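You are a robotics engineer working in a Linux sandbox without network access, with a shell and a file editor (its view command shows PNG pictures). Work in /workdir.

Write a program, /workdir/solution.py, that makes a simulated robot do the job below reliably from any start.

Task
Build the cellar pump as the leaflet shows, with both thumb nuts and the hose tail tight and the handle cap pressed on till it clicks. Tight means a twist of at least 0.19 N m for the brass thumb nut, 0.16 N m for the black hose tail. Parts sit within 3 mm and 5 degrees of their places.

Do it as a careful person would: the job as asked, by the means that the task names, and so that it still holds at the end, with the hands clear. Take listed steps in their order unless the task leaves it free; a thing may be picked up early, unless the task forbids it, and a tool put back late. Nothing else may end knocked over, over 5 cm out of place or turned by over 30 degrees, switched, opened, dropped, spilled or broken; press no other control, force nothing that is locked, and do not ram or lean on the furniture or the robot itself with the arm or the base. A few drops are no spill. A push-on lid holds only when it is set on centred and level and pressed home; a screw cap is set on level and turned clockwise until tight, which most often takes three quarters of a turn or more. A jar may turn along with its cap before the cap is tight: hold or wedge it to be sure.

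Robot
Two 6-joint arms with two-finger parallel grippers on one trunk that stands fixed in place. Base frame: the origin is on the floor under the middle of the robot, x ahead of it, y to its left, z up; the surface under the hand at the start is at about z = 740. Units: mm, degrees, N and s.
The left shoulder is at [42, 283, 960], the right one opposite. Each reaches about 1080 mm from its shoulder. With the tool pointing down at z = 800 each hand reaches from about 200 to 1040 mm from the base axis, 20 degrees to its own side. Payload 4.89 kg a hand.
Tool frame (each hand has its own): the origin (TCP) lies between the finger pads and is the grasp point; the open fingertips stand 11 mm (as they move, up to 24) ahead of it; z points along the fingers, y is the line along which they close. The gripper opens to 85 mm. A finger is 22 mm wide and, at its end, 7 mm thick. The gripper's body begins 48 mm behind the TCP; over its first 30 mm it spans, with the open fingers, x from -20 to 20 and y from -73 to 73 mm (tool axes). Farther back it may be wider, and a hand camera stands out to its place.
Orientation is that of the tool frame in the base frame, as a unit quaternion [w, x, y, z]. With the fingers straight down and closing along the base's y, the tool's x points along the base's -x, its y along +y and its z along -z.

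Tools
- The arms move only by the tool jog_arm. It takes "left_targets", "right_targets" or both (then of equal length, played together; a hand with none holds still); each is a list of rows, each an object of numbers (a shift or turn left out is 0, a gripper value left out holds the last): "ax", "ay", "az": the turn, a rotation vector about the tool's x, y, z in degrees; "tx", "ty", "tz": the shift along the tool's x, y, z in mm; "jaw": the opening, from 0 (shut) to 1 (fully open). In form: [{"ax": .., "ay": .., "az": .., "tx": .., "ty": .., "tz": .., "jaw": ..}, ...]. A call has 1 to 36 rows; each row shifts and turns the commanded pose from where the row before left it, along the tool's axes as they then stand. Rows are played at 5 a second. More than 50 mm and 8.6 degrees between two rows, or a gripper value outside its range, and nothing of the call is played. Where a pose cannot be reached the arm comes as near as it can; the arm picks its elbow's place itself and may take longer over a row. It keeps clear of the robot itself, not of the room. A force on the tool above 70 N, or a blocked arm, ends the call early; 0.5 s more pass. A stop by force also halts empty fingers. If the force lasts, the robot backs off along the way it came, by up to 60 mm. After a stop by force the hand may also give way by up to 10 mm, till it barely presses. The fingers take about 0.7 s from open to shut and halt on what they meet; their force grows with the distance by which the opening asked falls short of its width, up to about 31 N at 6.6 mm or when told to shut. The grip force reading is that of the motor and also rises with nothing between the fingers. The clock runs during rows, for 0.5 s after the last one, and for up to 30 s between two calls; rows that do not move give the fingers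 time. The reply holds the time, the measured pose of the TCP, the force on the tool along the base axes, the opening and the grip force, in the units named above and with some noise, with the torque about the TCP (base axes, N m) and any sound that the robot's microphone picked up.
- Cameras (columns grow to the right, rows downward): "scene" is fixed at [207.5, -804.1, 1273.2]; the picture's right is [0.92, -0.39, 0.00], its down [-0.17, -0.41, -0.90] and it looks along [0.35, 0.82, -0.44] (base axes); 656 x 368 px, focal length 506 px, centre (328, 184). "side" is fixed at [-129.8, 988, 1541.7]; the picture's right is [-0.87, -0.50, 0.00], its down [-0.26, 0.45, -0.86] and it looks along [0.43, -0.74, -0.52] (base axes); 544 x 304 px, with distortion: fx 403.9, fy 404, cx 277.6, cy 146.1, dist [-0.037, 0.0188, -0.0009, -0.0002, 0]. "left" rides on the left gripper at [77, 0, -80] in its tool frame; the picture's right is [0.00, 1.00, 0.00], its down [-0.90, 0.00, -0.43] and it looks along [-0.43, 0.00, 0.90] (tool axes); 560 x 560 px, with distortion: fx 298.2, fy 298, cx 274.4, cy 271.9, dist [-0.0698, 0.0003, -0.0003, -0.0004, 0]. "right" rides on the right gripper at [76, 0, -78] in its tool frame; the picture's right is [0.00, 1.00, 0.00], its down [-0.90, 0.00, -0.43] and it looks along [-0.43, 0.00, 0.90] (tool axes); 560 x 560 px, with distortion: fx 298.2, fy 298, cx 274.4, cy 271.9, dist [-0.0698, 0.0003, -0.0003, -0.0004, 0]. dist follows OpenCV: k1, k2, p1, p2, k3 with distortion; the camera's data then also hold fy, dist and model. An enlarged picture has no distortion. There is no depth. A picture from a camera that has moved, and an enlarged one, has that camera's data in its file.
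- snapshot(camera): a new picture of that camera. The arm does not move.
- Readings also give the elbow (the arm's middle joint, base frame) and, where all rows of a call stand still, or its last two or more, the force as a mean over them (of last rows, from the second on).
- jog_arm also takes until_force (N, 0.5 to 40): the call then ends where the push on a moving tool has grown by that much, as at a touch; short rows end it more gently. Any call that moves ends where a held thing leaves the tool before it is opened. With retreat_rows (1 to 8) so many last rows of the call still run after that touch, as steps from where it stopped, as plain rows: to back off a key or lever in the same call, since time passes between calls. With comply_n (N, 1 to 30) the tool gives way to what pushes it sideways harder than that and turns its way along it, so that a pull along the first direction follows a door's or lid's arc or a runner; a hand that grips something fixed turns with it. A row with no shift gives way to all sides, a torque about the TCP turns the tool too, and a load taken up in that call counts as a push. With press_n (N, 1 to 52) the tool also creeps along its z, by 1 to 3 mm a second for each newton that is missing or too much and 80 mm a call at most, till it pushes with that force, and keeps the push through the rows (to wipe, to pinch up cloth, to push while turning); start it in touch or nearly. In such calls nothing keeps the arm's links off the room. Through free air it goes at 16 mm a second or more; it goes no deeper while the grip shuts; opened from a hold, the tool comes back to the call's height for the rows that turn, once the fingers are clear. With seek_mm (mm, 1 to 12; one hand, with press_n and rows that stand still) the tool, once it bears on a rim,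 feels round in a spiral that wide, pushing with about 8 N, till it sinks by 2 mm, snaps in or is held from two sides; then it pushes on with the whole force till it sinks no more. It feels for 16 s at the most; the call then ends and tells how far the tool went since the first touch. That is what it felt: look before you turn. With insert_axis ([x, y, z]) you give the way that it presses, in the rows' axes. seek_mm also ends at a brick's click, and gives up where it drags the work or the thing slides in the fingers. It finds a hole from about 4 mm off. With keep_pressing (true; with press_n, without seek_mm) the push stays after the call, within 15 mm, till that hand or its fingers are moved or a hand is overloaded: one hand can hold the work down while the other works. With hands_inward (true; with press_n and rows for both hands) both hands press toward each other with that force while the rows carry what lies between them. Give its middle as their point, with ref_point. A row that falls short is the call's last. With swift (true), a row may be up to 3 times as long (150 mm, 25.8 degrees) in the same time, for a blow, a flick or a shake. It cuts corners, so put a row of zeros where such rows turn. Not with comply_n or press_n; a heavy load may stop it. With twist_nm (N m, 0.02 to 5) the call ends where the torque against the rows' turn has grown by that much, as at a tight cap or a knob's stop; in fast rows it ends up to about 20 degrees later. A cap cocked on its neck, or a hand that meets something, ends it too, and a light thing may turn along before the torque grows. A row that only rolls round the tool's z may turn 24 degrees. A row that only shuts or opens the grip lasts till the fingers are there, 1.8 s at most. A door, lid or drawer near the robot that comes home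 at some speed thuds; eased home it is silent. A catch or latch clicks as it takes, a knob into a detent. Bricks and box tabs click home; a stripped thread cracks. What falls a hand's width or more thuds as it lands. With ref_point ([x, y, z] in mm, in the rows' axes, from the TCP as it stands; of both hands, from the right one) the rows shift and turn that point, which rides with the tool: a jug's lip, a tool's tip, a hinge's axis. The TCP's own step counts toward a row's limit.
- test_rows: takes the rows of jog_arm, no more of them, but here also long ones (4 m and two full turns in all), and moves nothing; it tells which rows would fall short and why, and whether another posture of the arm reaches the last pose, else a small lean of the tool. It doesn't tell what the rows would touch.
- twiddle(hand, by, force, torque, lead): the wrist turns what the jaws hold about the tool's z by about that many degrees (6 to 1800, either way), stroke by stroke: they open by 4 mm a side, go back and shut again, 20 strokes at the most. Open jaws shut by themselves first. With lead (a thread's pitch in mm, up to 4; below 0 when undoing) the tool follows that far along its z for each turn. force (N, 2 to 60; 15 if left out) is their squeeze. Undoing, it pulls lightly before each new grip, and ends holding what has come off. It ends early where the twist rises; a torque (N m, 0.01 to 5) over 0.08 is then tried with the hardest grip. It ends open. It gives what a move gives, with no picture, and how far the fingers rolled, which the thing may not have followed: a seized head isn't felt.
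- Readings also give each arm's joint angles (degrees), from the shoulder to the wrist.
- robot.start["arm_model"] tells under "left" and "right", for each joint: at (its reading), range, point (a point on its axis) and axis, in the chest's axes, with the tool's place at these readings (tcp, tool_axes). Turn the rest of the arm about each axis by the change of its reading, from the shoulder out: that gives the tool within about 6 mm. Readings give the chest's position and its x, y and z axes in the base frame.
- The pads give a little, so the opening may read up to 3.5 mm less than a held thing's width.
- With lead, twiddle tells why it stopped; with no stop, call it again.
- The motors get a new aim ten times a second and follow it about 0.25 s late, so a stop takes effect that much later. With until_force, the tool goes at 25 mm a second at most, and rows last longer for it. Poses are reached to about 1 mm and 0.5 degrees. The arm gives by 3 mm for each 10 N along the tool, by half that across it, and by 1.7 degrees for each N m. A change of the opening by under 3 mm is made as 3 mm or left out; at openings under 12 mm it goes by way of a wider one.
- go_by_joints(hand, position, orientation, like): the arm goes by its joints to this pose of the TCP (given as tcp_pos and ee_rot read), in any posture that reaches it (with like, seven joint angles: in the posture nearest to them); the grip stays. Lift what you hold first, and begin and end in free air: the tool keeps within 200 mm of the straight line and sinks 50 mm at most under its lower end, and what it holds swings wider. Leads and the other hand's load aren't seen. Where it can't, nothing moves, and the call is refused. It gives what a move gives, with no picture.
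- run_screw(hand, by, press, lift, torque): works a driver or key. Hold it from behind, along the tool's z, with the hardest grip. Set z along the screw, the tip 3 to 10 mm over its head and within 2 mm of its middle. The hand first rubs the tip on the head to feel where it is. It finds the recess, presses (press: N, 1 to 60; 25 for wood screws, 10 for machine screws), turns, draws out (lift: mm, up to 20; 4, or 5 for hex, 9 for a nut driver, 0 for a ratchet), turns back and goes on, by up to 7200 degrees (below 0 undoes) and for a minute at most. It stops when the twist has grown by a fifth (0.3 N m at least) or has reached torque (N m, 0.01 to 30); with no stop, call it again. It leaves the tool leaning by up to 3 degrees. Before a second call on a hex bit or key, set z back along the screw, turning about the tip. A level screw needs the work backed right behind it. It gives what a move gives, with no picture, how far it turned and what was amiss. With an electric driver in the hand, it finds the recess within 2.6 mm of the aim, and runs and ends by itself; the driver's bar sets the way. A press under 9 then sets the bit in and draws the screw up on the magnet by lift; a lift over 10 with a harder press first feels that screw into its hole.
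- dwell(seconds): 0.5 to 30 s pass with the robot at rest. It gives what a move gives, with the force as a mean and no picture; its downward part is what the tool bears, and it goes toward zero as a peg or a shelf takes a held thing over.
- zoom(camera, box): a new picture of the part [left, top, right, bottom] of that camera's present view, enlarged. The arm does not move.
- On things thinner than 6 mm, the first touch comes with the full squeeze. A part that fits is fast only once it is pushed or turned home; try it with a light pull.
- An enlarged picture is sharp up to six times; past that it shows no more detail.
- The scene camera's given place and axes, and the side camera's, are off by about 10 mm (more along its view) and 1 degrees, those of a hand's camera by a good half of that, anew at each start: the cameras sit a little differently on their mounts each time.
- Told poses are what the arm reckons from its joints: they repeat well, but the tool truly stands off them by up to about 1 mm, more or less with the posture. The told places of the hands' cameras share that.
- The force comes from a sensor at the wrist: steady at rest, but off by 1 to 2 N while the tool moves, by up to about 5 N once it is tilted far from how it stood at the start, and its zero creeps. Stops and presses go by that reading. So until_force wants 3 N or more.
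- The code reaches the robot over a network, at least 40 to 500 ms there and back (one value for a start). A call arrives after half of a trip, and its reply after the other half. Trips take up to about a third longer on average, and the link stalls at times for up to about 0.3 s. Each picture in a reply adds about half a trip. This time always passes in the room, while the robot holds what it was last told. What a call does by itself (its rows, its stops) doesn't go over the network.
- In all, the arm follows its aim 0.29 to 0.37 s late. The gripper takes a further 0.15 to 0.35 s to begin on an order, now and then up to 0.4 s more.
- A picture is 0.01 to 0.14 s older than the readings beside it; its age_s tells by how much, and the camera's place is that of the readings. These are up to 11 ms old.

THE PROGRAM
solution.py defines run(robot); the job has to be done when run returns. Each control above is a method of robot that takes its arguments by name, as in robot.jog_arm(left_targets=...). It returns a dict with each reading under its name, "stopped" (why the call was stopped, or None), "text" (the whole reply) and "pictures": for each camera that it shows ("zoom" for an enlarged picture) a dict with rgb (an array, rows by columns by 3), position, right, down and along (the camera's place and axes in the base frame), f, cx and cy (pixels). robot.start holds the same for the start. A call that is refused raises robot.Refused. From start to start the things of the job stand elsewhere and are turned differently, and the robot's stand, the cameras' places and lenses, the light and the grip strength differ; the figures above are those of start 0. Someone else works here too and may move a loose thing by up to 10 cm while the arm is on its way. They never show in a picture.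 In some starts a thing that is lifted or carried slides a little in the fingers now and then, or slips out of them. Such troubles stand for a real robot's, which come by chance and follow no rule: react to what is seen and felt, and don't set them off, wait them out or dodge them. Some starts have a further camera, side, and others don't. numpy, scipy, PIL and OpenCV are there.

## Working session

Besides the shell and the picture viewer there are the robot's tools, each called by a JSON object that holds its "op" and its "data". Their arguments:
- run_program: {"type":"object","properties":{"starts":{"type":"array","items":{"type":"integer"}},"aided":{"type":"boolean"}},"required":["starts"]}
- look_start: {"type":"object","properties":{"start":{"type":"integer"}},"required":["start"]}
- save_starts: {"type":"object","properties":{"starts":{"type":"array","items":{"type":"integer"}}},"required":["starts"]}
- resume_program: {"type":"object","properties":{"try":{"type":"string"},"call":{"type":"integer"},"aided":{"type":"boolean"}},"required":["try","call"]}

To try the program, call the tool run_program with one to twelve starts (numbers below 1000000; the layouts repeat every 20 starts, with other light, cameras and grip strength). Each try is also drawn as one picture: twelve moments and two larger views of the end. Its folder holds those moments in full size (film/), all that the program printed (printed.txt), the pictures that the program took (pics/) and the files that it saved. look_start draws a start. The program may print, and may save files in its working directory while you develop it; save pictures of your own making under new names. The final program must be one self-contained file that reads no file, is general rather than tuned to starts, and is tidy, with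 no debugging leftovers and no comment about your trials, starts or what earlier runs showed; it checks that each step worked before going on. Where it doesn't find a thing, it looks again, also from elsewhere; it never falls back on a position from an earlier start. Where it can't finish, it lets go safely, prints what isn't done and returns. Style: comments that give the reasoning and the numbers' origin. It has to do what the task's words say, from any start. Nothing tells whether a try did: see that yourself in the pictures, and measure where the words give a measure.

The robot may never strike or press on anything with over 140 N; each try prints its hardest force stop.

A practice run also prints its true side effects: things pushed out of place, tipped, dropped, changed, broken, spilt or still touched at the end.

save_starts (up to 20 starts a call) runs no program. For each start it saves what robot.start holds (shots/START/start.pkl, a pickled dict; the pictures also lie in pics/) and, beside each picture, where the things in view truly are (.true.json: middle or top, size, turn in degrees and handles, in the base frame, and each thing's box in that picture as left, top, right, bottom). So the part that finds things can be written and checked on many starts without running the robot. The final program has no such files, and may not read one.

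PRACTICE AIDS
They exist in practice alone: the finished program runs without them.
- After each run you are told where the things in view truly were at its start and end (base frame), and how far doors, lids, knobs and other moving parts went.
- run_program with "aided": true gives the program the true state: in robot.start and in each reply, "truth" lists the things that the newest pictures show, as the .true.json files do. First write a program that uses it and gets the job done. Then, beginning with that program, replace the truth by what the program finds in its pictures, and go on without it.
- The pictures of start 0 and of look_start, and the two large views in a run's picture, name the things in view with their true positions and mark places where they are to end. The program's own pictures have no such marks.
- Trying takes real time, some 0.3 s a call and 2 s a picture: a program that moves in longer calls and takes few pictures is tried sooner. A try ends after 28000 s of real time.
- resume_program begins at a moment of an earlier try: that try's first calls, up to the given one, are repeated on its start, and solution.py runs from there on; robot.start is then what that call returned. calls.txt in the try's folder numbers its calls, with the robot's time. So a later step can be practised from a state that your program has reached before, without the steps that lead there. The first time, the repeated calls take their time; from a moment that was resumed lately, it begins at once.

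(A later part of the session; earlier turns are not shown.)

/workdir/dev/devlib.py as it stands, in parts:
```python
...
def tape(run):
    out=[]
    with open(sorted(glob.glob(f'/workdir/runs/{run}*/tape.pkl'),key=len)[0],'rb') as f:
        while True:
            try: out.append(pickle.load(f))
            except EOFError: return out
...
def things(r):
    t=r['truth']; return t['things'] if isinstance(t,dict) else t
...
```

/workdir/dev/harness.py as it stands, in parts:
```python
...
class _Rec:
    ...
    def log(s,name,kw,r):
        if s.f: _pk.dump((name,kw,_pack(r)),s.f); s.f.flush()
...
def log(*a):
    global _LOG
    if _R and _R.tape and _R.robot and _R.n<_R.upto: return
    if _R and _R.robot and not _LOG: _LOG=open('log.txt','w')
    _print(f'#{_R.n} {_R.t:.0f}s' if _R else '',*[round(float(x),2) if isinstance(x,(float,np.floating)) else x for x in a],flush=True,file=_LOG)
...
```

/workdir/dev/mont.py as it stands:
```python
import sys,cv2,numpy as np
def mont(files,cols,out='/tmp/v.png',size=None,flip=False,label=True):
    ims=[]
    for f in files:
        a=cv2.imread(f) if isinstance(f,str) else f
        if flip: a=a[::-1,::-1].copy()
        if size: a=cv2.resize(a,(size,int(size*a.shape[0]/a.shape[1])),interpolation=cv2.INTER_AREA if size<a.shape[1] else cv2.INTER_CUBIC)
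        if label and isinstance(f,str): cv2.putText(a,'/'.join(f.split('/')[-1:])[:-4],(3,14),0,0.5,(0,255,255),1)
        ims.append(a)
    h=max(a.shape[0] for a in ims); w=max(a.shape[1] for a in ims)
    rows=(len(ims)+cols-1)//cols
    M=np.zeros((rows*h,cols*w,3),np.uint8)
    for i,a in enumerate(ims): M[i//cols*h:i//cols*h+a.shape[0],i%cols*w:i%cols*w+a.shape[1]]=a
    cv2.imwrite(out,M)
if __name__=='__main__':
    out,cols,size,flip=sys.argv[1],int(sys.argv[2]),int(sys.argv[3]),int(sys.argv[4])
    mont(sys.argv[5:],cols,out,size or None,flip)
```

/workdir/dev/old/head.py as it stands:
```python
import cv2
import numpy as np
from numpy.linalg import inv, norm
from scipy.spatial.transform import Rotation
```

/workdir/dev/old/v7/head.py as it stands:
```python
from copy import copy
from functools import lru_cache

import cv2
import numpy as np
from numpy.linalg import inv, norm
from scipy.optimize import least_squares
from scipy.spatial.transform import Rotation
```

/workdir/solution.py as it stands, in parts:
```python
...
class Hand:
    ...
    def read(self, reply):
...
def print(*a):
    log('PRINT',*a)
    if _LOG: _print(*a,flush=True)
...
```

View /tmp/v.png

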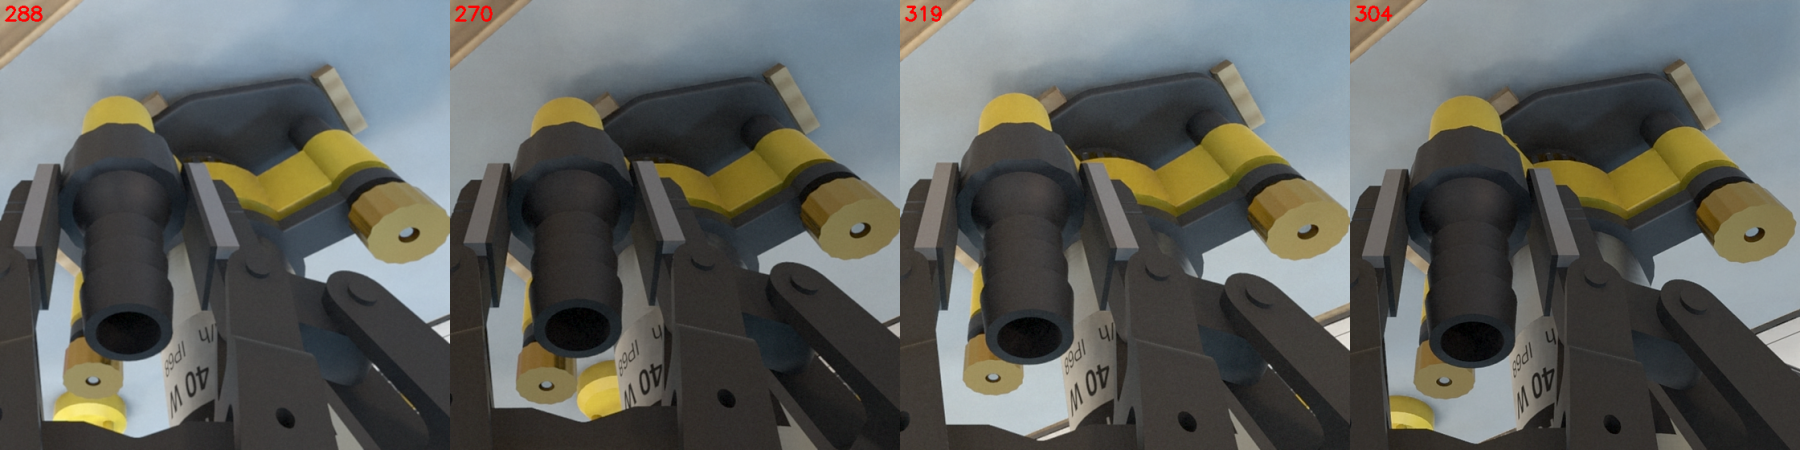

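{"op": "run_program", "data": {"starts": [40,41,42,43,45,49,51,53], "aided": true}}

```text
start 40: the program ran to its end; ended at 830 s after 316 calls; force stops 0; side effects: none; picture: runs/027_start40/film.png
truly, at the start (base frame, mm): slotted strainer ring middle [471.0, 187.0, 762.0], turned -179.0 degrees; yellow pump casing middle [634.0, 310.0, 774.0], turned 156.0 degrees; white ceramic shaft middle [495.0, -145.0, 785.0], turned -90.0 degrees; red impeller middle [580.0, -155.0, 773.0], turned -90.0 degrees; blue sealing ring middle [693.0, 155.0, 765.0], turned -90.0 degrees; pump motor middle [737.0, -294.0, 796.0], turned 172.0 degrees; green valve poppet middle [399.0, -223.0, 754.0], turned 175.0 degrees; brass thumb nut middle [662.0, 6.0, 760.0], turned 21.0 degrees; brass thumb nut middle [603.0, -215.0, 760.0], turned 173.0 degrees; black hose tail middle [489.0, -302.0, 769.0], turned -154.0 degrees; yellow handle cap middle [695.0, -110.0, 774.0], turned -90.0 degrees; pump foot middle [560.0, 5.0, 791.0], turned -90.0 degrees; pump work board middle [600.0, 5.0, 759.0], turned -90.0 degrees; pump leaflet middle [872.0, 5.0, 873.0], turned -90.0 degrees
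truly, at the end (base frame, mm): slotted strainer ring middle [559.0, 5.0, 772.0], turned -150.0 degrees; yellow pump casing middle [536.0, 5.0, 804.0], turned -91.0 degrees; white ceramic shaft middle [560.0, 5.0, 799.0], turned -52.0 degrees; red impeller middle [560.0, 5.0, 807.0], turned -87.0 degrees; blue sealing ring middle [559.0, 5.0, 805.0], turned 180.0 degrees; pump motor middle [560.0, 5.0, 853.0], turned 89.0 degrees; green valve poppet middle [492.0, 5.0, 828.0], turned 174.0 degrees; brass thumb nut middle [559.0, -61.0, 823.0], turned -44.0 degrees; brass thumb nut middle [560.0, 71.0, 823.0], turned -46.0 degrees; black hose tail middle [492.0, 6.0, 842.0], turned -103.0 degrees; yellow handle cap middle [560.0, 5.0, 911.0], turned -90.0 degrees
With the casing: an arm was stopped: stopped in row 10 (left hand): the held thing left the tool; the commanded pose is now the measured one.
The pump is built.
sim 830 cpu 148 calls 316

start 41: the program ran to its end; ended at 840 s after 316 calls; force stops 0; side effects: none; picture: runs/027_start41/film.png
truly, at the start (base frame, mm): slotted strainer ring middle [456.0, 123.0, 762.0], turned -9.0 degrees; yellow pump casing middle [632.0, 223.0, 774.0], turned 28.0 degrees; white ceramic shaft middle [495.0, -245.0, 785.0], turned -90.0 degrees; red impeller middle [584.0, -298.0, 773.0], turned 30.0 degrees; blue sealing ring middle [693.0, 55.0, 765.0], turned -90.0 degrees; pump motor middle [727.0, -399.0, 796.0], turned 23.0 degrees; green valve poppet middle [491.0, -439.0, 766.0], turned 11.0 degrees; brass thumb nut middle [746.0, -9.0, 760.0], turned -96.0 degrees; brass thumb nut middle [668.0, -37.0, 760.0], turned -17.0 degrees; black hose tail middle [503.0, -367.0,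 769.0], turned -77.0 degrees; yellow handle cap middle [724.0, -284.0, 774.0], turned 0.0 degrees; pump foot middle [560.0, -95.0, 791.0], turned -90.0 degrees; pump work board middle [600.0, -95.0, 759.0], turned -90.0 degrees; pump leaflet middle [872.0, -95.0, 873.0], turned -90.0 degrees
truly, at the end (base frame, mm): slotted strainer ring middle [559.0, -95.0, 772.0], turned 20.0 degrees; yellow pump casing middle [536.0, -94.0, 804.0], turned -90.0 degrees; white ceramic shaft middle [559.0, -95.0, 799.0], turned -90.0 degrees; red impeller middle [559.0, -94.0, 807.0], turned 30.0 degrees; blue sealing ring middle [558.0, -95.0, 805.0], turned 180.0 degrees; pump motor middle [560.0, -95.0, 853.0], turned 90.0 degrees; green valve poppet middle [491.0, -94.0, 828.0], turned 11.0 degrees; brass thumb nut middle [559.0, -161.0, 823.0], turned -84.0 degrees; brass thumb nut middle [560.0, -29.0, 823.0], turned 55.0 degrees; black hose tail middle [491.0, -94.0, 842.0], turned -68.0 degrees; yellow handle cap middle [560.0, -95.0, 911.0], turned -90.0 degrees
The pump is built.
sim 840 cpu 113 calls 316

start 42: the program ran to its end; ended at 1077 s after 416 calls; force stops 0; side effects: none; picture: runs/027_start42/film.png
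truly, at the start (base frame, mm): slotted strainer ring middle [533.0, 219.0, 762.0], turned -26.0 degrees; yellow pump casing middle [567.0, 365.0, 774.0], turned 147.0 degrees; white ceramic shaft middle [495.0, -95.0, 785.0], turned -90.0 degrees; red impeller middle [580.0, -105.0, 773.0], turned -90.0 degrees; blue sealing ring middle [693.0, 205.0, 765.0], turned -90.0 degrees; pump motor middle [687.0, -274.0, 796.0], turned -44.0 degrees; green valve poppet middle [442.0, -229.0, 766.0], turned -31.0 degrees; brass thumb nut middle [720.0, 126.0, 760.0], turned 17.0 degrees; brass thumb nut middle [675.0, 67.0, 760.0], turned 12.0 degrees; black hose tail middle [539.0, -289.0, 767.0], turned -135.0 degrees; yellow handle cap middle [707.0, -13.0, 774.0], turned 63.0 degrees; pump foot middle [560.0, 55.0, 791.0], turned -90.0 degrees; pump work board middle [600.0, 55.0, 759.0], turned -90.0 degrees; pump leaflet middle [872.0, 55.0, 873.0], turned -90.0 degrees
truly, at the end (base frame, mm): slotted strainer ring middle [560.0, 55.0, 772.0], turned 3.0 degrees; yellow pump casing middle [536.0, 55.0, 804.0], turned -90.0 degrees; white ceramic shaft middle [560.0, 55.0, 799.0], turned -91.0 degrees; red impeller middle [560.0, 55.0, 807.0], turned -91.0 degrees; blue sealing ring middle [559.0, 55.0, 805.0], turned 179.0 degrees; pump motor middle [560.0, 55.0, 853.0], turned -91.0 degrees; green valve poppet middle [491.0, 56.0, 828.0], turned -31.0 degrees; brass thumb nut middle [560.0, 121.0, 823.0], turned 100.0 degrees; brass thumb nut middle [559.0, -11.0, 823.0], turned 47.0 degrees; black hose tail middle [492.0, 56.0, 842.0], turned -73.0 degrees; yellow handle cap middle [560.0, 55.0, 911.0], turned -91.0 degrees
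With the thumb nut: an arm was stopped: stopped in row 6 (left hand): the held thing left the tool; the commanded pose is now the measured one.
The pump is built.
sim 1076 cpu 128 calls 416

start 43: the program ran to its end; ended at 802 s after 323 calls; force stops 0; side effects: none; picture: runs/027_start43/film.png
truly, at the start (base frame, mm): slotted strainer ring middle [558.0, 188.0, 762.0], turned 51.0 degrees; yellow pump casing middle [729.0, 336.0, 774.0], turned 1.0 degrees; white ceramic shaft middle [595.0, -145.0, 785.0], turned -90.0 degrees; red impeller middle [806.0, -199.0, 773.0], turned 83.0 degrees; blue sealing ring middle [793.0, 155.0, 765.0], turned -90.0 degrees; pump motor middle [739.0, -364.0, 794.0], turned -74.0 degrees; green valve poppet middle [553.0, -254.0, 766.0], turned -70.0 degrees; brass thumb nut middle [691.0, 228.0, 760.0], turned 89.0 degrees; brass thumb nut middle [732.0, 138.0, 760.0], turned 172.0 degrees; black hose tail middle [496.0, -134.0, 757.0], turned 154.0 degrees; yellow handle cap middle [795.0, -110.0, 774.0], turned -90.0 degrees; pump foot middle [660.0, 5.0, 791.0], turned -90.0 degrees; pump work board middle [700.0, 5.0, 759.0], turned -90.0 degrees
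truly, at the end (base frame, mm): slotted strainer ring middle [660.0, 5.0, 772.0], turned 86.0 degrees; yellow pump casing middle [636.0, 6.0, 804.0], turned -91.0 degrees; white ceramic shaft middle [659.0, 5.0, 799.0], turned -90.0 degrees; red impeller middle [659.0, 5.0, 807.0], turned 82.0 degrees; blue sealing ring middle [659.0, 6.0, 805.0], turned 180.0 degrees; pump motor middle [660.0, 5.0, 853.0], turned -90.0 degrees; green valve poppet middle [592.0, 6.0, 828.0], turned -71.0 degrees; brass thumb nut middle [659.0, -61.0, 823.0], turned 68.0 degrees; brass thumb nut middle [660.0, 71.0, 823.0], turned -54.0 degrees; black hose tail middle [591.0, 6.0, 842.0], turned -97.0 degrees; yellow handle cap middle [660.0, 4.0, 911.0], turned -91.0 degrees
With the strainer ring: an arm was stopped: stopped in row 6 (left hand): the held thing left the tool; the commanded pose is now the measured one.
The pump is built.
sim 802 cpu 123 calls 323

start 45: the program ran to its end; ended at 966 s after 378 calls; force stops 0; side effects: none; picture: runs/027_start45/film.png
truly, at the start (base frame, mm): slotted strainer ring middle [476.0, 212.0, 758.0], turned -47.0 degrees; yellow pump casing middle [627.0, 383.0, 774.0], turned -168.0 degrees; white ceramic shaft middle [545.0, -95.0, 785.0], turned -90.0 degrees; red impeller middle [771.0, 93.0, 773.0], turned 72.0 degrees; blue sealing ring middle [743.0, 205.0, 765.0], turned -90.0 degrees; pump motor middle [642.0, -319.0, 791.0], turned -174.0 degrees; green valve poppet middle [572.0, -130.0, 766.0], turned -169.0 degrees; brass thumb nut middle [741.0, 266.0, 760.0], turned -55.0 degrees; brass thumb nut middle [651.0, 165.0, 760.0], turned -10.0 degrees; black hose tail middle [490.0,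 -269.0, 763.0], turned -108.0 degrees; yellow handle cap middle [710.0, -168.0, 774.0], turned -17.0 degrees; pump foot middle [610.0, 55.0, 791.0], turned -90.0 degrees; pump work board middle [650.0, 55.0, 759.0], turned -90.0 degrees; pump leaflet middle [929.0, 71.0, 873.0], turned -91.0 degrees
truly, at the end (base frame, mm): slotted strainer ring middle [609.0, 55.0, 772.0], turned -16.0 degrees; yellow pump casing middle [585.0, 55.0, 804.0], turned -90.0 degrees; white ceramic shaft middle [609.0, 56.0, 799.0], turned -84.0 degrees; red impeller middle [609.0, 56.0, 807.0], turned 72.0 degrees; blue sealing ring middle [609.0, 55.0, 805.0], turned -158.0 degrees; pump motor middle [610.0, 55.0, 853.0], turned 90.0 degrees; green valve poppet middle [541.0, 55.0, 828.0], turned -140.0 degrees; brass thumb nut middle [609.0, -11.0, 822.0], turned -80.0 degrees; brass thumb nut middle [609.0, 121.0, 824.0], turned -140.0 degrees; black hose tail middle [541.0, 55.0, 842.0], turned -66.0 degrees; yellow handle cap middle [610.0, 54.0, 911.0], turned -90.0 degrees
With the motor: the motor is not where it was.
With the hose tail: the other hand does not see the hose tail.
The pump is built.
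sim 966 cpu 152 calls 378

start 49: the program ran to its end; ended at 887 s after 393 calls; force stops 0; side effects: none; picture: runs/027_start49/film.png
truly, at the start (base frame, mm): slotted strainer ring middle [473.0, 264.0, 762.0], turned -128.0 degrees; yellow pump casing middle [667.0, 310.0, 774.0], turned -76.0 degrees; white ceramic shaft middle [495.0, -145.0, 785.0], turned -90.0 degrees; red impeller middle [570.0, -126.0, 773.0], turned 77.0 degrees; blue sealing ring middle [693.0, 155.0, 765.0], turned -90.0 degrees; pump motor middle [682.0, -306.0, 796.0], turned 88.0 degrees; green valve poppet middle [463.0, -249.0, 766.0], turned -80.0 degrees; brass thumb nut middle [641.0, 46.0, 760.0], turned 21.0 degrees; brass thumb nut middle [620.0, 116.0, 760.0], turned -163.0 degrees; black hose tail middle [400.0, -142.0, 757.0], turned 115.0 degrees; yellow handle cap middle [704.0, -78.0, 774.0], turned 135.0 degrees; pump foot middle [560.0, 5.0, 791.0], turned -90.0 degrees; pump work board middle [600.0, 5.0, 759.0], turned -90.0 degrees; pump leaflet middle [872.0, 5.0, 873.0], turned -90.0 degrees
truly, at the end (base frame, mm): slotted strainer ring middle [560.0, 5.0, 772.0], turned -98.0 degrees; yellow pump casing middle [535.0, 5.0, 804.0], turned -90.0 degrees; red impeller middle [559.0, 5.0, 807.0], turned 76.0 degrees; blue sealing ring middle [559.0, 5.0, 805.0], turned 0.0 degrees; pump motor middle [560.0, 5.0, 853.0], turned 90.0 degrees; green valve poppet middle [490.0, 6.0, 828.0], turned -80.0 degrees; brass thumb nut middle [559.0, -61.0, 822.0], turned 86.0 degrees; brass thumb nut middle [559.0, 71.0, 824.0], turned 136.0 degrees; black hose tail middle [491.0, 5.0, 842.0], turned -99.0 degrees; yellow handle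 cap middle [560.0, 4.0, 911.0], turned 90.0 degrees
With the thumb nut: the thumb nut has moved.
The pump is built.
sim 887 cpu 128 calls 393

start 51: the program ran to its end; ended at 818 s after 310 calls; force stops 0; side effects: none; picture: runs/027_start51/film.png
truly, at the start (base frame, mm): slotted strainer ring middle [431.0, 133.0, 759.0], turned 139.0 degrees; yellow pump casing middle [595.0, 296.0, 774.0], turned -73.0 degrees; white ceramic shaft middle [495.0, -195.0, 785.0], turned -90.0 degrees; red impeller middle [581.0, -267.0, 773.0], turned -50.0 degrees; blue sealing ring middle [693.0, 105.0, 765.0], turned -90.0 degrees; pump motor middle [685.0, -317.0, 796.0], turned -87.0 degrees; green valve poppet middle [486.0, -235.0, 766.0], turned 83.0 degrees; brass thumb nut middle [582.0, 83.0, 760.0], turned 162.0 degrees; brass thumb nut middle [691.0, -8.0, 760.0], turned 119.0 degrees; black hose tail middle [488.0, -463.0, 757.0], turned -128.0 degrees; yellow handle cap middle [667.0, -136.0, 774.0], turned 88.0 degrees; pump foot middle [560.0, -45.0, 791.0], turned -90.0 degrees; pump work board middle [600.0, -45.0, 759.0], turned -90.0 degrees; pump leaflet middle [872.0, -45.0, 873.0], turned -90.0 degrees
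truly, at the end (base frame, mm): slotted strainer ring middle [560.0, -46.0, 772.0], turned 171.0 degrees; yellow pump casing middle [536.0, -45.0, 804.0], turned -90.0 degrees; white ceramic shaft middle [560.0, -45.0, 799.0], turned -91.0 degrees; red impeller middle [560.0, -44.0, 807.0], turned -50.0 degrees; blue sealing ring middle [560.0, -45.0, 805.0], turned 180.0 degrees; pump motor middle [560.0, -45.0, 853.0], turned -90.0 degrees; green valve poppet middle [491.0, -45.0, 828.0], turned 8.0 degrees; brass thumb nut middle [559.0, -111.0, 822.0], turned 76.0 degrees; brass thumb nut middle [559.0, 21.0, 824.0], turned 63.0 degrees; black hose tail middle [491.0, -45.0, 842.0], turned 76.0 degrees; yellow handle cap middle [560.0, -46.0, 911.0], turned 89.0 degrees
The pump is built.
sim 818 cpu 113 calls 310

start 53: the program ran to its end; ended at 808 s after 288 calls; force stops 0; side effects: none; picture: runs/027_start53/film.png
truly, at the start (base frame, mm): slotted strainer ring middle [525.0, 162.0, 758.0], turned 8.0 degrees; yellow pump casing middle [665.0, 295.0, 774.0], turned -4.0 degrees; white ceramic shaft middle [595.0, -145.0, 785.0], turned -90.0 degrees; red impeller middle [767.0, 46.0, 773.0], turned -89.0 degrees; blue sealing ring middle [793.0, 155.0, 765.0], turned -90.0 degrees; pump motor middle [735.0, -358.0, 794.0], turned 140.0 degrees; green valve poppet middle [633.0, -227.0, 766.0], turned -95.0 degrees; brass thumb nut middle [838.0, -215.0, 760.0], turned -86.0 degrees; brass thumb nut middle [741.0, -46.0, 760.0], turned 162.0 degrees; black hose tail middle [500.0, -207.0, 757.0], turned 119.0 degrees; yellow handle cap middle [774.0, -141.0, 774.0], turned -137.0 degrees; pump foot middle [660.0,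 5.0, 791.0], turned -90.0 degrees; pump work board middle [700.0, 5.0, 759.0], turned -90.0 degrees
truly, at the end (base frame, mm): slotted strainer ring middle [660.0, 5.0, 772.0], turned -39.0 degrees; yellow pump casing middle [636.0, 5.0, 804.0], turned -91.0 degrees; white ceramic shaft middle [660.0, 5.0, 799.0], turned -91.0 degrees; red impeller middle [660.0, 5.0, 807.0], turned -90.0 degrees; blue sealing ring middle [659.0, 5.0, 805.0], turned -1.0 degrees; pump motor middle [660.0, 4.0, 853.0], turned 89.0 degrees; green valve poppet middle [591.0, 6.0, 828.0], turned -95.0 degrees; brass thumb nut middle [659.0, -61.0, 823.0], turned -131.0 degrees; brass thumb nut middle [661.0, 71.0, 824.0], turned -32.0 degrees; black hose tail middle [591.0, 6.0, 842.0], turned 171.0 degrees; yellow handle cap middle [660.0, 4.0, 911.0], turned -92.0 degrees
The pump is built.
sim 808 cpu 115 calls 288
```

```bash
cd /workdir; cat > dev/tq.sh <<'EOF'
#!/bin/bash
# twist readings of a run's screwing steps
for r in "$@"; do echo == $r; grep -E "spun|probe|stroke|closed 2[56]|checkpoint (6|7|8|10)" /workdir/runs/$r/log.txt | awk '/checkpoint 6/{p=1} p' | sed -E 's/\[[^]]*\]//g; s/^#[0-9]+ //' | awk '{ if ($2=="probe") printf "%s ",$4; else if ($2=="spun") {if ($3>0.05) printf "S%s ",$3; else printf "."} else if ($2=="stroke") printf "k%.0f ",$5; else if ($2=="closed") printf "grip %s ",$4; else print "|",$1}'; done
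EOF
chmod +x dev/tq.sh; dev/tq.sh 027_start{40,41,42,43,45,49,51,53}; grep -B14 -A14 "does not see" runs/027_start45/log.txt | grep -v survey | cut -c1-200; echo; grep -B8 -A3 "has moved" runs/027_start49/log.txt | cut -c1-200
```

```text
== 027_start40
| 452s
grip 40.5 ..........S0.25 0.17 0.23 0.27 0.35 | 589s
S0.14 0.08 0.17 0.16 0.25 0.32 | 620s
...k77 k77 k77 k77 k77 k77 k11 0.25 0.27 | 793s
== 027_start41
| 424s
grip 28.5 .........S0.19 0.13 0.11 0.08 0.2 0.19 0.25 0.26 | 559s
..S0.06 S0.08 0.25 0.23 0.19 0.18 0.16 0.13 0.14 0.11 -0.03 0.18 0.16 0.28 0.25 | 626s
...k77 k77 k77 k77 k77 k4 0.23 0.27 | 806s
== 027_start42
| 484s
grip 28.1 ..........S0.14 0.2 0.27 0.21 0.12 0.2 0.2 0.18 0.17 0.14 0.15 0.12 0.01 0.03 0.16 0.23 0.22 0.28 | 650s
S0.07 S0.11 0.05 0.01 0.06 0.14 0.11 0.2 0.15 0.17 0.15 0.15 0.14 0.14 0.12 0.08 0.05 -0.04 ...0.22 0.16 0.15 0.13 0.08 0.06 0.0 0.01 0.09 0.24 0.21 0.19 0.19 0.14 0.14 0.13 0.1 S0.08 0.21 0.21 0.2 0.19 0.19 0.11 0.13 0.06 0.07 -0.01 0.05 0.12 0.21 0.21 0.18 0.16 S0.17 0.0 0.15 0.18 0.22 0.21 0.21 0.18 0.19 0.16 0.13 0.1 0.07 -0.01 0.09 0.18 0.18 0.21 S0.24 0.04 -0.05 0.11 0.19 0.24 | 836s
...k77 k77 k77 k77 k77 k77 k71 0.21 0.24 | 1032s
== 027_start43
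| 424s
grip 35.9 .........S0.06 S0.25 0.08 0.04 0.2 0.23 0.24 0.25 0.29 | 566s
S0.21 0.06 -0.01 0.12 0.19 0.19 0.24 0.28 | 599s
....k77 k77 k77 k77 k77 k8 0.24 0.27 | 768s
== 027_start45
| 530s
grip 38.2 ...........S0.3 | 664s
.S0.31 | 697s
...k77 k77 k77 k77 k77 k77 k72 0.26 0.29 | 921s
== 027_start49
| 409s
grip 23.6 ........S0.07 S0.06 S0.22 0.12 0.21 0.18 0.24 0.22 0.22 0.18 0.22 0.21 0.2 0.18 0.22 0.18 0.17 0.17 0.16 0.18 0.16 0.12 0.12 0.1 S0.06 S0.06 0.22 0.24 0.21 0.09 0.16 0.09 0.07 -0.07 0.2 0.27 0.29 | 584s
...S0.11 0.2 0.25 0.17 0.18 0.17 0.2 0.14 0.14 0.15 0.14 0.14 0.14 0.12 0.11 0.1 -0.01 0.15 0.11 0.21 S0.07 0.1 0.11 0.05 0.04 0.15 0.18 0.17 0.21 0.25 0.2 0.2 0.15 0.15 0.14 0.17 0.14 0.12 0.12 S0.12 0.15 0.14 0.17 0.24 0.2 | 692s
...k77 k77 k77 k77 k77 k47 0.21 0.29 | 853s
== 027_start51
| 422s
grip 32.6 ..........S0.16 0.14 0.17 0.17 0.24 0.28 | 566s
S0.19 0.13 0.09 0.1 0.18 0.13 0.19 0.2 0.27 0.24 | 606s
...k77 k77 k77 k77 k77 k34 0.27 0.31 | 783s
== 027_start53
| 423s
grip 38.8 ...........S0.26 | 560s
S0.13 S0.13 0.37 0.29 | 599s
....k77 k77 k77 k77 k50 0.26 0.28 | 772s
#294 752s     measure hose tail [   4.31 -120.2   182.74] [ -0.05 -50.31] 179.66 [0.27]
#294 752s     measure hose tail [   0.44 -119.41  178.06] [  1.14 -38.27] 179.85 [0.16]
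#294 752s     measure hose tail [   4.28 -120.2   182.74] [ -0.04 -50.4 ] 179.68 [0.27]
#294 752s     measure hose tail [  -9.28 -119.83  168.75] [  1.1  -19.92] -179.87 [0.25]
#294 752s     measure hose tail [   3.36 -119.87  181.03] [ -1.41 -60.87] -179.95 [0.14]
#294 752s     measure hose tail [  -5.91 -119.86  165.8 ] [  0.44 -39.52] 179.79 [0.14]
#294 752s     measure hose tail [  -3.23 -120.04  168.91] [  0.04 -28.2 ] 179.8 [0.14]
#294 752s     measure hose tail [  -6.62 -120.23  165.65] [ -0.26 -42.62] 179.83 [0.13]
#294 752s     measure hose tail [  -6.2  -119.9   168.68] [  0.   -16.69] 179.82 [0.56]
#294 752s     measure hose tail [  -2.02 -119.74  169.44] [  0.04 -64.92] 179.39 [0.06]
#294 752s     measure hose tail [  -6.45 -119.98  168.61] [  0.01 -16.64] 179.85 [0.56]
#294 752s   held hose tail 0.56 [14.    0.28 -6.55] [  0.26 -28.49   0.02]
#294 752s   hand over [489.6   55.5  951.2   44.97  -0.05  90.09] [489.44  79.46 978.01 -16.64   0.02  -0.25] 7.48
#297 761s     measure hose tail [  -3.64 -121.51  173.24] [ -4.5  -24.75] -179.84 [0.13]
#297 761s PRINT With the hose tail: the other hand does not see the hose tail.
#301 776s   grip across [(np.float64(38.4), 'right', array([ 628.65, -238.76,  782.28,   16.47,    0.02,  -89.94]), 38.5)] of 20
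#303 783s     measure hose tail [297.14  17.22   5.94] [ -0.25 -61.53] 179.17 [0.16]
#303 783s     measure hose tail [296.54  17.22   4.73] [ -0.31 -59.71] 179.56 [0.16]
#303 783s     measure hose tail [284.9   17.63  27.16] [   2.43 -107.98] 1.29 [0.33]
#303 783s     measure hose tail [284.15  17.53  24.51] [   1.77 -104.  ] -0.27 [0.58]
#303 783s   find hose tail 0.58 (array([255.54,  17.04,  17.36]), 104)
#303 783s   grip across [(np.float64(44.1), 'right', array([ 626.2 , -215.87,  786.1 ,  -14.01,   -0.21,  -89.13]), 38.5)] of 20
#305 791s     measure hose tail [284.51  17.65  24.35] [   1.7  -104.01] 2.56 [0.59]
#305 791s     measure hose tail [284.66  17.66  24.15] [   1.75 -104.09] 2.58 [0.6]
#305 791s     measure hose tail [283.9   17.61  27.05] [   1.71 -107.95] 0.9 [0.3]
#305 791s     measure hose tail [284.62  17.66  24.23] [   1.73 -104.13] -0.25 [0.6]
#305 791s     measure hose tail [281.83  17.42  17.39] [ -0.58 -68.01] 179.51 [0.15]
#305 791s     measure hose tail [282.5   17.28  18.1 ] [ -0.78 -69.92] -179.92 [0.18]
#305 791s   find hose tail 0.6 (array([256.02,  17.19,  17.02]), 104)

#139 296s     measure thumb nut [-111.07   58.41   -0.29] [-4.68 -0.45] -2.98 [0.53]
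#139 296s     measure thumb nut [-111.23   59.31   -0.58] [-1.32  0.34] -0.06 [0.64]
#139 296s     measure thumb nut [-111.16   59.43   -0.05] [-0.  0.] -0.01 [0.61]
#139 296s     measure thumb nut [-111.25   59.37   -0.55] [-0.99  0.41] -0.03 [0.64]
#139 296s     measure thumb nut [-110.85   61.49   15.5 ] [165.79 -67.31] -179.9 [0.23]
#139 296s     measure thumb nut [-111.2    60.86   17.21] [-12.86 178.42] -179.83 [0.32]
#139 296s   find thumb nut 0.64 (array([-111.19,   59.51,    7.45]), 1)
#141 301s     measure thumb nut [-110.49   58.92   -0.93] [-0.91  0.51] -0.1 [0.01]
#141 301s PRINT With the thumb nut: the thumb nut has moved.
#148 307s     measure handle cap [ 82.36 143.48   0.02] [-0.07  0.04] 44.65 [0.54 0.65]
#148 307s     measure handle cap [ 82.38 143.45  -0.19] [-0.44  0.21] 44.75 [0.54 0.65]
#148 307s     measure hose tail [ 173.77 -170.6    12.12] [-40.27 -94.73] -33.17 [0.49]
```

```bash
cd /workdir
cat dev/head.py dev/p1_geom.py; python3 dev/build.py final; cp solution.py /tmp/final.py; python3 dev/build.py; python3 - <<'EOF'
import ast,re,collections
s=open('/tmp/final.py').read(); t=ast.parse(s)
names=collections.Counter(re.findall(r'[A-Za-z_]\w*',re.sub(r'#.*','',s)))
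defs=[n.name for n in ast.walk(t) if isinstance(n,(ast.FunctionDef,ast.ClassDef))]+[x.id for n in t.body if isinstance(n,ast.Assign) for y in n.targets for x in ast.walk(y) if isinstance(x,ast.Name)]
print('once:',[d for d in defs if names[d]<2])
attrs=[n.attr for n in ast.walk(t) if isinstance(n,ast.Attribute) and isinstance(n.ctx,ast.Store)]
loads={n.attr for n in ast.walk(t) if isinstance(n,ast.Attribute) and isinstance(n.ctx,ast.Load)}
print('attrs never read:',set(attrs)-loads)
for f in ast.walk(t):
    if isinstance(f,ast.FunctionDef):
        st={n.id for n in ast.walk(f) if isinstance(n,ast.Name) and isinstance(n.ctx,ast.Store)}|{a.arg for a in f.args.args}
        ld={n.id for n in ast.walk(f) if isinstance(n,ast.Name) and isinstance(n.ctx,ast.Load)}
        if st-ld-{'_','self'}: print(f.name,st-ld-{'_','self'})
print('long lines',[(i+1,len(l)) for i,l in enumerate(s.split('\n')) if len(l)>120])
EOF
```

```text
from copy import copy
from functools import lru_cache
from itertools import islice, product

import cv2
import numpy as np
from numpy.linalg import inv, norm
from scipy.optimize import least_squares
from scipy.spatial.transform import Rotation

# ------------------------------------------------------------------ poses (4 x 4, mm and degrees)

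UP = np.array([0.0, 0.0, 1.0])


def unit(v):
    v = np.asarray(v, float)
    return v / np.maximum(norm(v, axis=-1, keepdims=True), 1e-12)


def shift(x=0.0, y=0.0, z=0.0):
    T = np.eye(4)
    T[:3, 3] = x, y, z
    return T


def turn(x=0.0, y=0.0, z=0.0):
    """The pose turned by the rotation vector (x, y, z)."""
    T = np.eye(4)
    T[:3, :3] = cv2.Rodrigues(np.radians([float(x), float(y), float(z)]))[0]
    return T


def rotvec(T):
    return Rotation.from_matrix(T[:3, :3]).as_rotvec(degrees=True)


def place(T, points):
    return np.asarray(points, float) @ T[:3, :3].T + T[:3, 3]


def angle(a, b):
    return float(np.degrees(np.arctan2(norm(np.cross(a, b)), np.dot(a, b))))


def swing(a, b):
    """The shortest turn that takes direction a to direction b."""
    axis = np.cross(a, b)
    if norm(axis) < 1e-9:
        axis = np.cross(a, [0.6, 0.8, 0.0])
    return turn(*unit(axis) * angle(a, b))


def about(point, T):
    """The turn T carried out about a point."""
    return shift(*point) @ T @ shift(*-np.asarray(point, float))


def heading(v):
    return float(np.degrees(np.arctan2(v[1], v[0])))


def wrap(a, period=360.0):
    return (a + period / 2) % period - period / 2


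def best_first(choices):
    """Sorts tuples that begin with their merit."""
    return sorted(choices, key=lambda choice: -choice[0])


def best_of(choices):
    return best_first(choices)[0]


# ------------------------------------------------------------------ shapes


def segment(a, b, step):
    """Points along a straight edge, and its direction at each."""
    a, b = np.asarray(a, float), np.asarray(b, float)
    n = max(1, round(norm(b - a) / step))
    return a + np.outer((np.arange(n) + 0.5) / n, b - a), np.tile(unit(b - a), (n, 1))


class Lathe:
    """A turned solid: outer and inner profile as (radius, height) pairs from the bottom up.
    Its rims between the two `dull` heights do not show in pictures."""

    CELL = 0.125  # mm to a cell of the distance table over radius and height

    def __init__(self, outer, inner=(), at=np.eye(4), dull=(0, 0)):
        self.outer, self.inner = np.array(outer, float), np.array(inner, float).reshape(-1, 2)
        self.at, self.back = at, inv(at)
        self.rims = [(r, z) for r, z in np.vstack([self.outer, self.inner]) if not dull[0] < z < dull[1]]
        self.low = np.array([0.0, self.outer[0, 1] - 2])
        self.high = self.outer.max(0) + 2
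        closing = self.inner[::-1] if len(self.inner) else self.outer[[-1, 0]] * [0, 1]
        section = np.zeros(((self.high - self.low) / self.CELL + 2).astype(int)[::-1], np.uint8)
        corners = (np.vstack([self.outer, closing]) - self.low) / self.CELL
        cv2.fillPoly(section, [np.round(corners).astype(np.int32)], 1)
        out, deep = (cv2.distanceTransform(m, cv2.DIST_L2, 5) for m in (1 - section, section))
        self.table = (out - np.maximum(deep - 1, 0)) * self.CELL

    def distance(self, points):
        p = place(self.back, points)
        r, z = np.hypot(p[..., 0], p[..., 1]), p[..., 2]
        rc, zc = np.minimum(r, self.high[0]), np.clip(z, self.low[1], self.high[1])
        cell = self.table[((zc - self.low[1]) / self.CELL + 0.5).astype(int),
                          (rc / self.CELL + 0.5).astype(int)]
        return cell + np.hypot(r - rc, z - zc)

    def edges(self, eye, step):
        """Its rims, and the outlines of its walls as seen from the eye."""
        ex, ey, ez = place(self.back, eye)
        found = []
        for r, z in self.rims:
            a = np.linspace(0, 2 * np.pi, max(10, round(2 * np.pi * r / step)), endpoint=False)
            c, s = np.cos(a), np.sin(a)
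            found.append((np.c_[r * c, r * s, np.full(len(a), z)], np.c_[-s, c, 0 * a]))
        for (r0, z0), (r1, z1) in zip(self.outer, self.outer[1:]):
            if z1 - z0 > 1.5:
                # The line of sight grazes the cone where its radius at the eye's height
                # equals the eye's distance from the axis along that meridian.
                graze = (r0 + (r1 - r0) * (ez - z0) / (z1 - z0)) / max(np.hypot(ex, ey), 1e-6)
                for side in (-1, 1) if abs(graze) < 0.9 else ():
                    a = np.arctan2(ey, ex) + side * np.arccos(graze)
                    c, s = np.cos(a), np.sin(a)
                    found.append(segment((r0 * c, r0 * s, z0), (r1 * c, r1 * s, z1), step))
        return [(place(self.at, p), t @ self.at[:3, :3].T) for p, t in found]

    def skin(self, step):
        """Points all over its outside."""
        profile = np.vstack([self.outer[:1] * [0, 1], self.outer, self.outer[-1:] * [0, 1]])
        if len(self.inner):
            profile[[0, -1]] = self.inner[[0, -1]]
        rings = np.vstack([profile] + [segment(a, b, step)[0] for a, b in zip(profile, profile[1:])
                                       if norm(b - a) > step])
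        return place(self.at, [(r * np.cos(a), r * np.sin(a), z) for r, z in rings
                               for a in np.linspace(0, 2 * np.pi, int(2 * np.pi * r / step) + 2)])


class Prism:
    """A convex outline (anticlockwise) drawn up from one height to another."""

    def __init__(self, outline, low, high, at=np.eye(4), sides=None):
        self.outline, self.low, self.high = np.array(outline, float), low, high
        self.at, self.back = at, inv(at)
        self.sides = list(zip(self.outline, np.roll(self.outline, -1, 0)))
        along = unit([b - a for a, b in self.sides])
        self.normals = np.c_[along[:, 1], -along[:, 0]]
        self.offsets = (self.normals * self.outline).sum(1)
        self.shown = self.sides if sides is None else [self.sides[i] for i in sides]

    def distance(self, points):
        x, y, z = np.moveaxis(place(self.back, points), -1, 0)
        far = np.maximum(self.low - z, z - self.high)
        for (nx, ny), offset in zip(self.normals, self.offsets):
            far = np.maximum(far, x * nx + y * ny - offset)
        return far

    def edges(self, eye, step):
        found = [segment((*a, z), (*b, z), step) for z in (self.low, self.high) for a, b in self.shown]
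        return [(place(self.at, p), t @ self.at[:3, :3].T) for p, t in found]

    def skin(self, step):
        """Points all over its sides."""
        rim = np.vstack([self.outline] + [segment(a, b, step)[0] for a, b in self.sides])
        heights = np.linspace(self.low, self.high, int((self.high - self.low) / step) + 2)
        return place(self.at, [(x, y, z) for x, y in rim for z in heights])


class Placed:
    """Solids that stand at a pose, as one solid."""

    def __init__(self, solids, at):
        self.solids, self.at, self.back = solids, at, inv(at)

    def distance(self, points):
        return distance(self.solids, place(self.back, points))

    def edges(self, eye, step):
        points, tangents = edges(self.solids, place(self.back, eye), step)
        return [(place(self.at, points), tangents @ self.at[:3, :3].T)]

    def skin(self, step):
        return place(self.at, skin(self.solids, step))


def box(x0, x1, y0, y1, z0, z1, sides=None):
    (x0, x1), (y0, y1) = sorted((x0, x1)), sorted((y0, y1))
    return Prism([(x0, y0), (x1, y0), (x1, y1), (x0, y1)], z0, z1, sides=sides)


def tube(outer, inner, low, high, x=0.0, y=0.0):
    bore = [(inner, low), (inner, high)] if inner else ()
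    return Lathe([(outer, low), (outer, high)], bore, shift(x, y))


def rod(a, b, radius):
    a, b = np.array(a, float), np.array(b, float)
    return Lathe([(radius, 0), (radius, norm(b - a))], at=shift(*a) @ swing(UP, b - a), dull=(-np.inf, np.inf))


def distance(solids, points):
    """About how far each point is from the nearest of the solids; below 0 inside."""
    return np.min([solid.distance(points) for solid in solids], axis=0)


def skin(solids, step):
    return np.vstack([solid.skin(step) for solid in solids])


def edges(solids, eye, step):
    found = [edge for solid in solids for edge in solid.edges(eye, step)]
    return np.vstack([p for p, _ in found]), np.vstack([t for _, t in found])


def hidden(solids, points, eye):
    """Which points the solids hide from the eye. Each line of sight is walked in steps as long
    as the free room round it, and of 0.7 mm at least."""
    ray, left = unit(eye - points), norm(eye - points, axis=1)
    gone, blocked = np.full(len(points), 0.7), np.zeros(len(points), bool)
    live = np.arange(len(points))
    for count in range(40):
        if not len(live):
            break
        room = distance(solids, points[live] + ray[live] * gone[live, None])
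        blocked[live] = room < -0.15
        gone[live] += np.maximum(room, 0.7 + 0.1 * count)
        live = live[~blocked[live] & (gone[live] < left[live])]
    return blocked
1983 lines
2092 lines
once: ['run']
attrs never read: set()
edges {'eye'}
long lines [(292, 121), (306, 121), (321, 123), (815, 121), (1271, 121), (1347, 126), (1349, 121), (1530, 124), (1546, 123)]
```

```bash
cd /workdir; cat > /tmp/t7.py <<'EOF'
exec(open('/workdir/dev/devlib.py').read())
import os
for d in sorted(glob.glob('/workdir/runs/0[12]*_start*')):
    if not os.path.exists(d+'/tape.pkl'): continue
    run=os.path.basename(d)
    if run[:3] in ('024','025'): continue
    try: t=tape(run)
    except Exception as e: print(run,e); continue
    if 'truth' not in t[0][2]: continue
    seen={}; out=[]; touched=set()
    for n,(name,kw,r) in enumerate(t):
        for s in ('left','right'):
            if f'{s}_tcp_pos' in r and r[f'{s}_finger_gap']<75 and r[f'{s}_gripper_force']>0.4:
                for k,cs in seen.items():
                    for i,c in enumerate(cs):
                        if norm(np.array(r[f'{s}_tcp_pos'])-c)<55: touched.add((k,i))
        if 'truth' not in r: continue
        for x in things(r):
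            k=x['name']; c=np.array(x['centre'],float); cs=seen.setdefault(k,[])
            if 'nut' in k or 'board' in k or 'leaflet' in k: continue
            if not cs: cs.append(c); continue
            if norm((c-cs[0])[:2])>(4 if 'foot' in k else 12) and ((k,0) not in touched or 'foot' in k): out.append(f"{k.split()[-1]}@{n}:{norm(c-cs[0]):.0f}")
            cs[0]=c
    if out: print(run,out[:4])
EOF
python3 /tmp/t7.py 2>&1 | tail -40
```

```text
010_start4 ['ring@123:205', 'casing@123:292', 'shaft@123:164', 'impeller@123:134']
012_start4 ['ring@222:205', 'casing@222:292', 'shaft@222:164', 'impeller@222:134']
013_start4 ['ring@222:205', 'casing@222:292', 'motor@222:366']
014_start4 ['ring@222:205', 'casing@222:292', 'motor@222:366']
018_start16 ['tail@21:95', 'tail@22:22']
018_start5 ['casing@62:65']
019_start16 ['tail@19:75', 'tail@20:51']
020_start1 ['casing@45:74']
020_start16 ['tail@19:86', 'tail@20:19']
021_start27 ['cap@454:55']
022_start7 ['ring@48:85']
023_start36 ['tail@21:95', 'tail@22:28', 'casing@62:69']
026_start55 ['tail@21:26']
026_start57 ['tail@83:111']
027_start45 ['motor@165:85']
```

```bash
cd /workdir; for n in 292 306 321 815 1271 1347 1349 1530 1546; do sed -n ${n}p /tmp/final.py; done; tail -16 /tmp/final.py
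```

```text
    Lathe([(23.4, 0), (23.4, 2.4), (9.9, 2.4), (9.9, 16), (9.9, 43)], [(3.35, 0), (3.35, 43)])], 'red', 1700, share=0.45)
    Lathe([(4.75, 0), (5.95, 1.2), (5.95, 12), (10.5, 12), (10.5, 14.9), (9.9, 15.5), (5, 15.5), (5, 27.8), (3.8, 29)])],
CROSS_GRIPS = {TAIL: [(10, 38.5, 10), (19, 38.5, 10)], POPPET: [(-2, 11.8, 6), (-4.5, 11.8, 6), (6, 21, 6), (13.4, 21, 6)],
            if norm((inv(goal) @ self.tool)[:3, 3] * [1, 1, 0.4]) < within and norm(rotvec(inv(goal) @ self.tool)) < 0.5:
                      for tilt in ((90,) if part is SHAFT else (68, 90, 108)) for spin in range(0, part.period or 1, 90)]
            seats = [shift(z=higher) @ self.foot @ piece.seat for higher in np.arange(0, piece.bears + 2, 3) if piece.carried]
            stages += [as_laid] * bool(piece.misses) + [(news, spots[~apart], True, [])] * (piece.carried and effort > 1)
                for spin, lean, higher in product(piece.spins, leans, (0, 1.2) if piece.part is SEAL else (0, 1.5, 3, 4.5))]
                    grips.append((2 * (past + share) - abs(lean) / 8 + 3 * (yaw > 0) - 4 * rank + offset / 4, grip, width))
        """Sets down what a hand may still hold, and takes both hands away from the pump."""
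        for hand in self.hands if self.foot is not None else ():
            if self.held(hand):
                self.succeeds(f'{hand.side} hand', self.put_down, self.held(hand))
            self.succeeds(f'{hand.side} hand', self.park, hand)


def run(robot):
    job = Job(robot)
    try:
        job.build()
    except (Trouble, robot.Refused) as trouble:
        print(f'Stopped, as {trouble}.')
    job.leave()
    left = [piece.name + ' (on, but not felt to be tight)' * piece.fitted for piece in job.pieces if not piece.done]
    print('Not done: ' + ', '.join(left) + '.' if left else 'The pump is built.')
```

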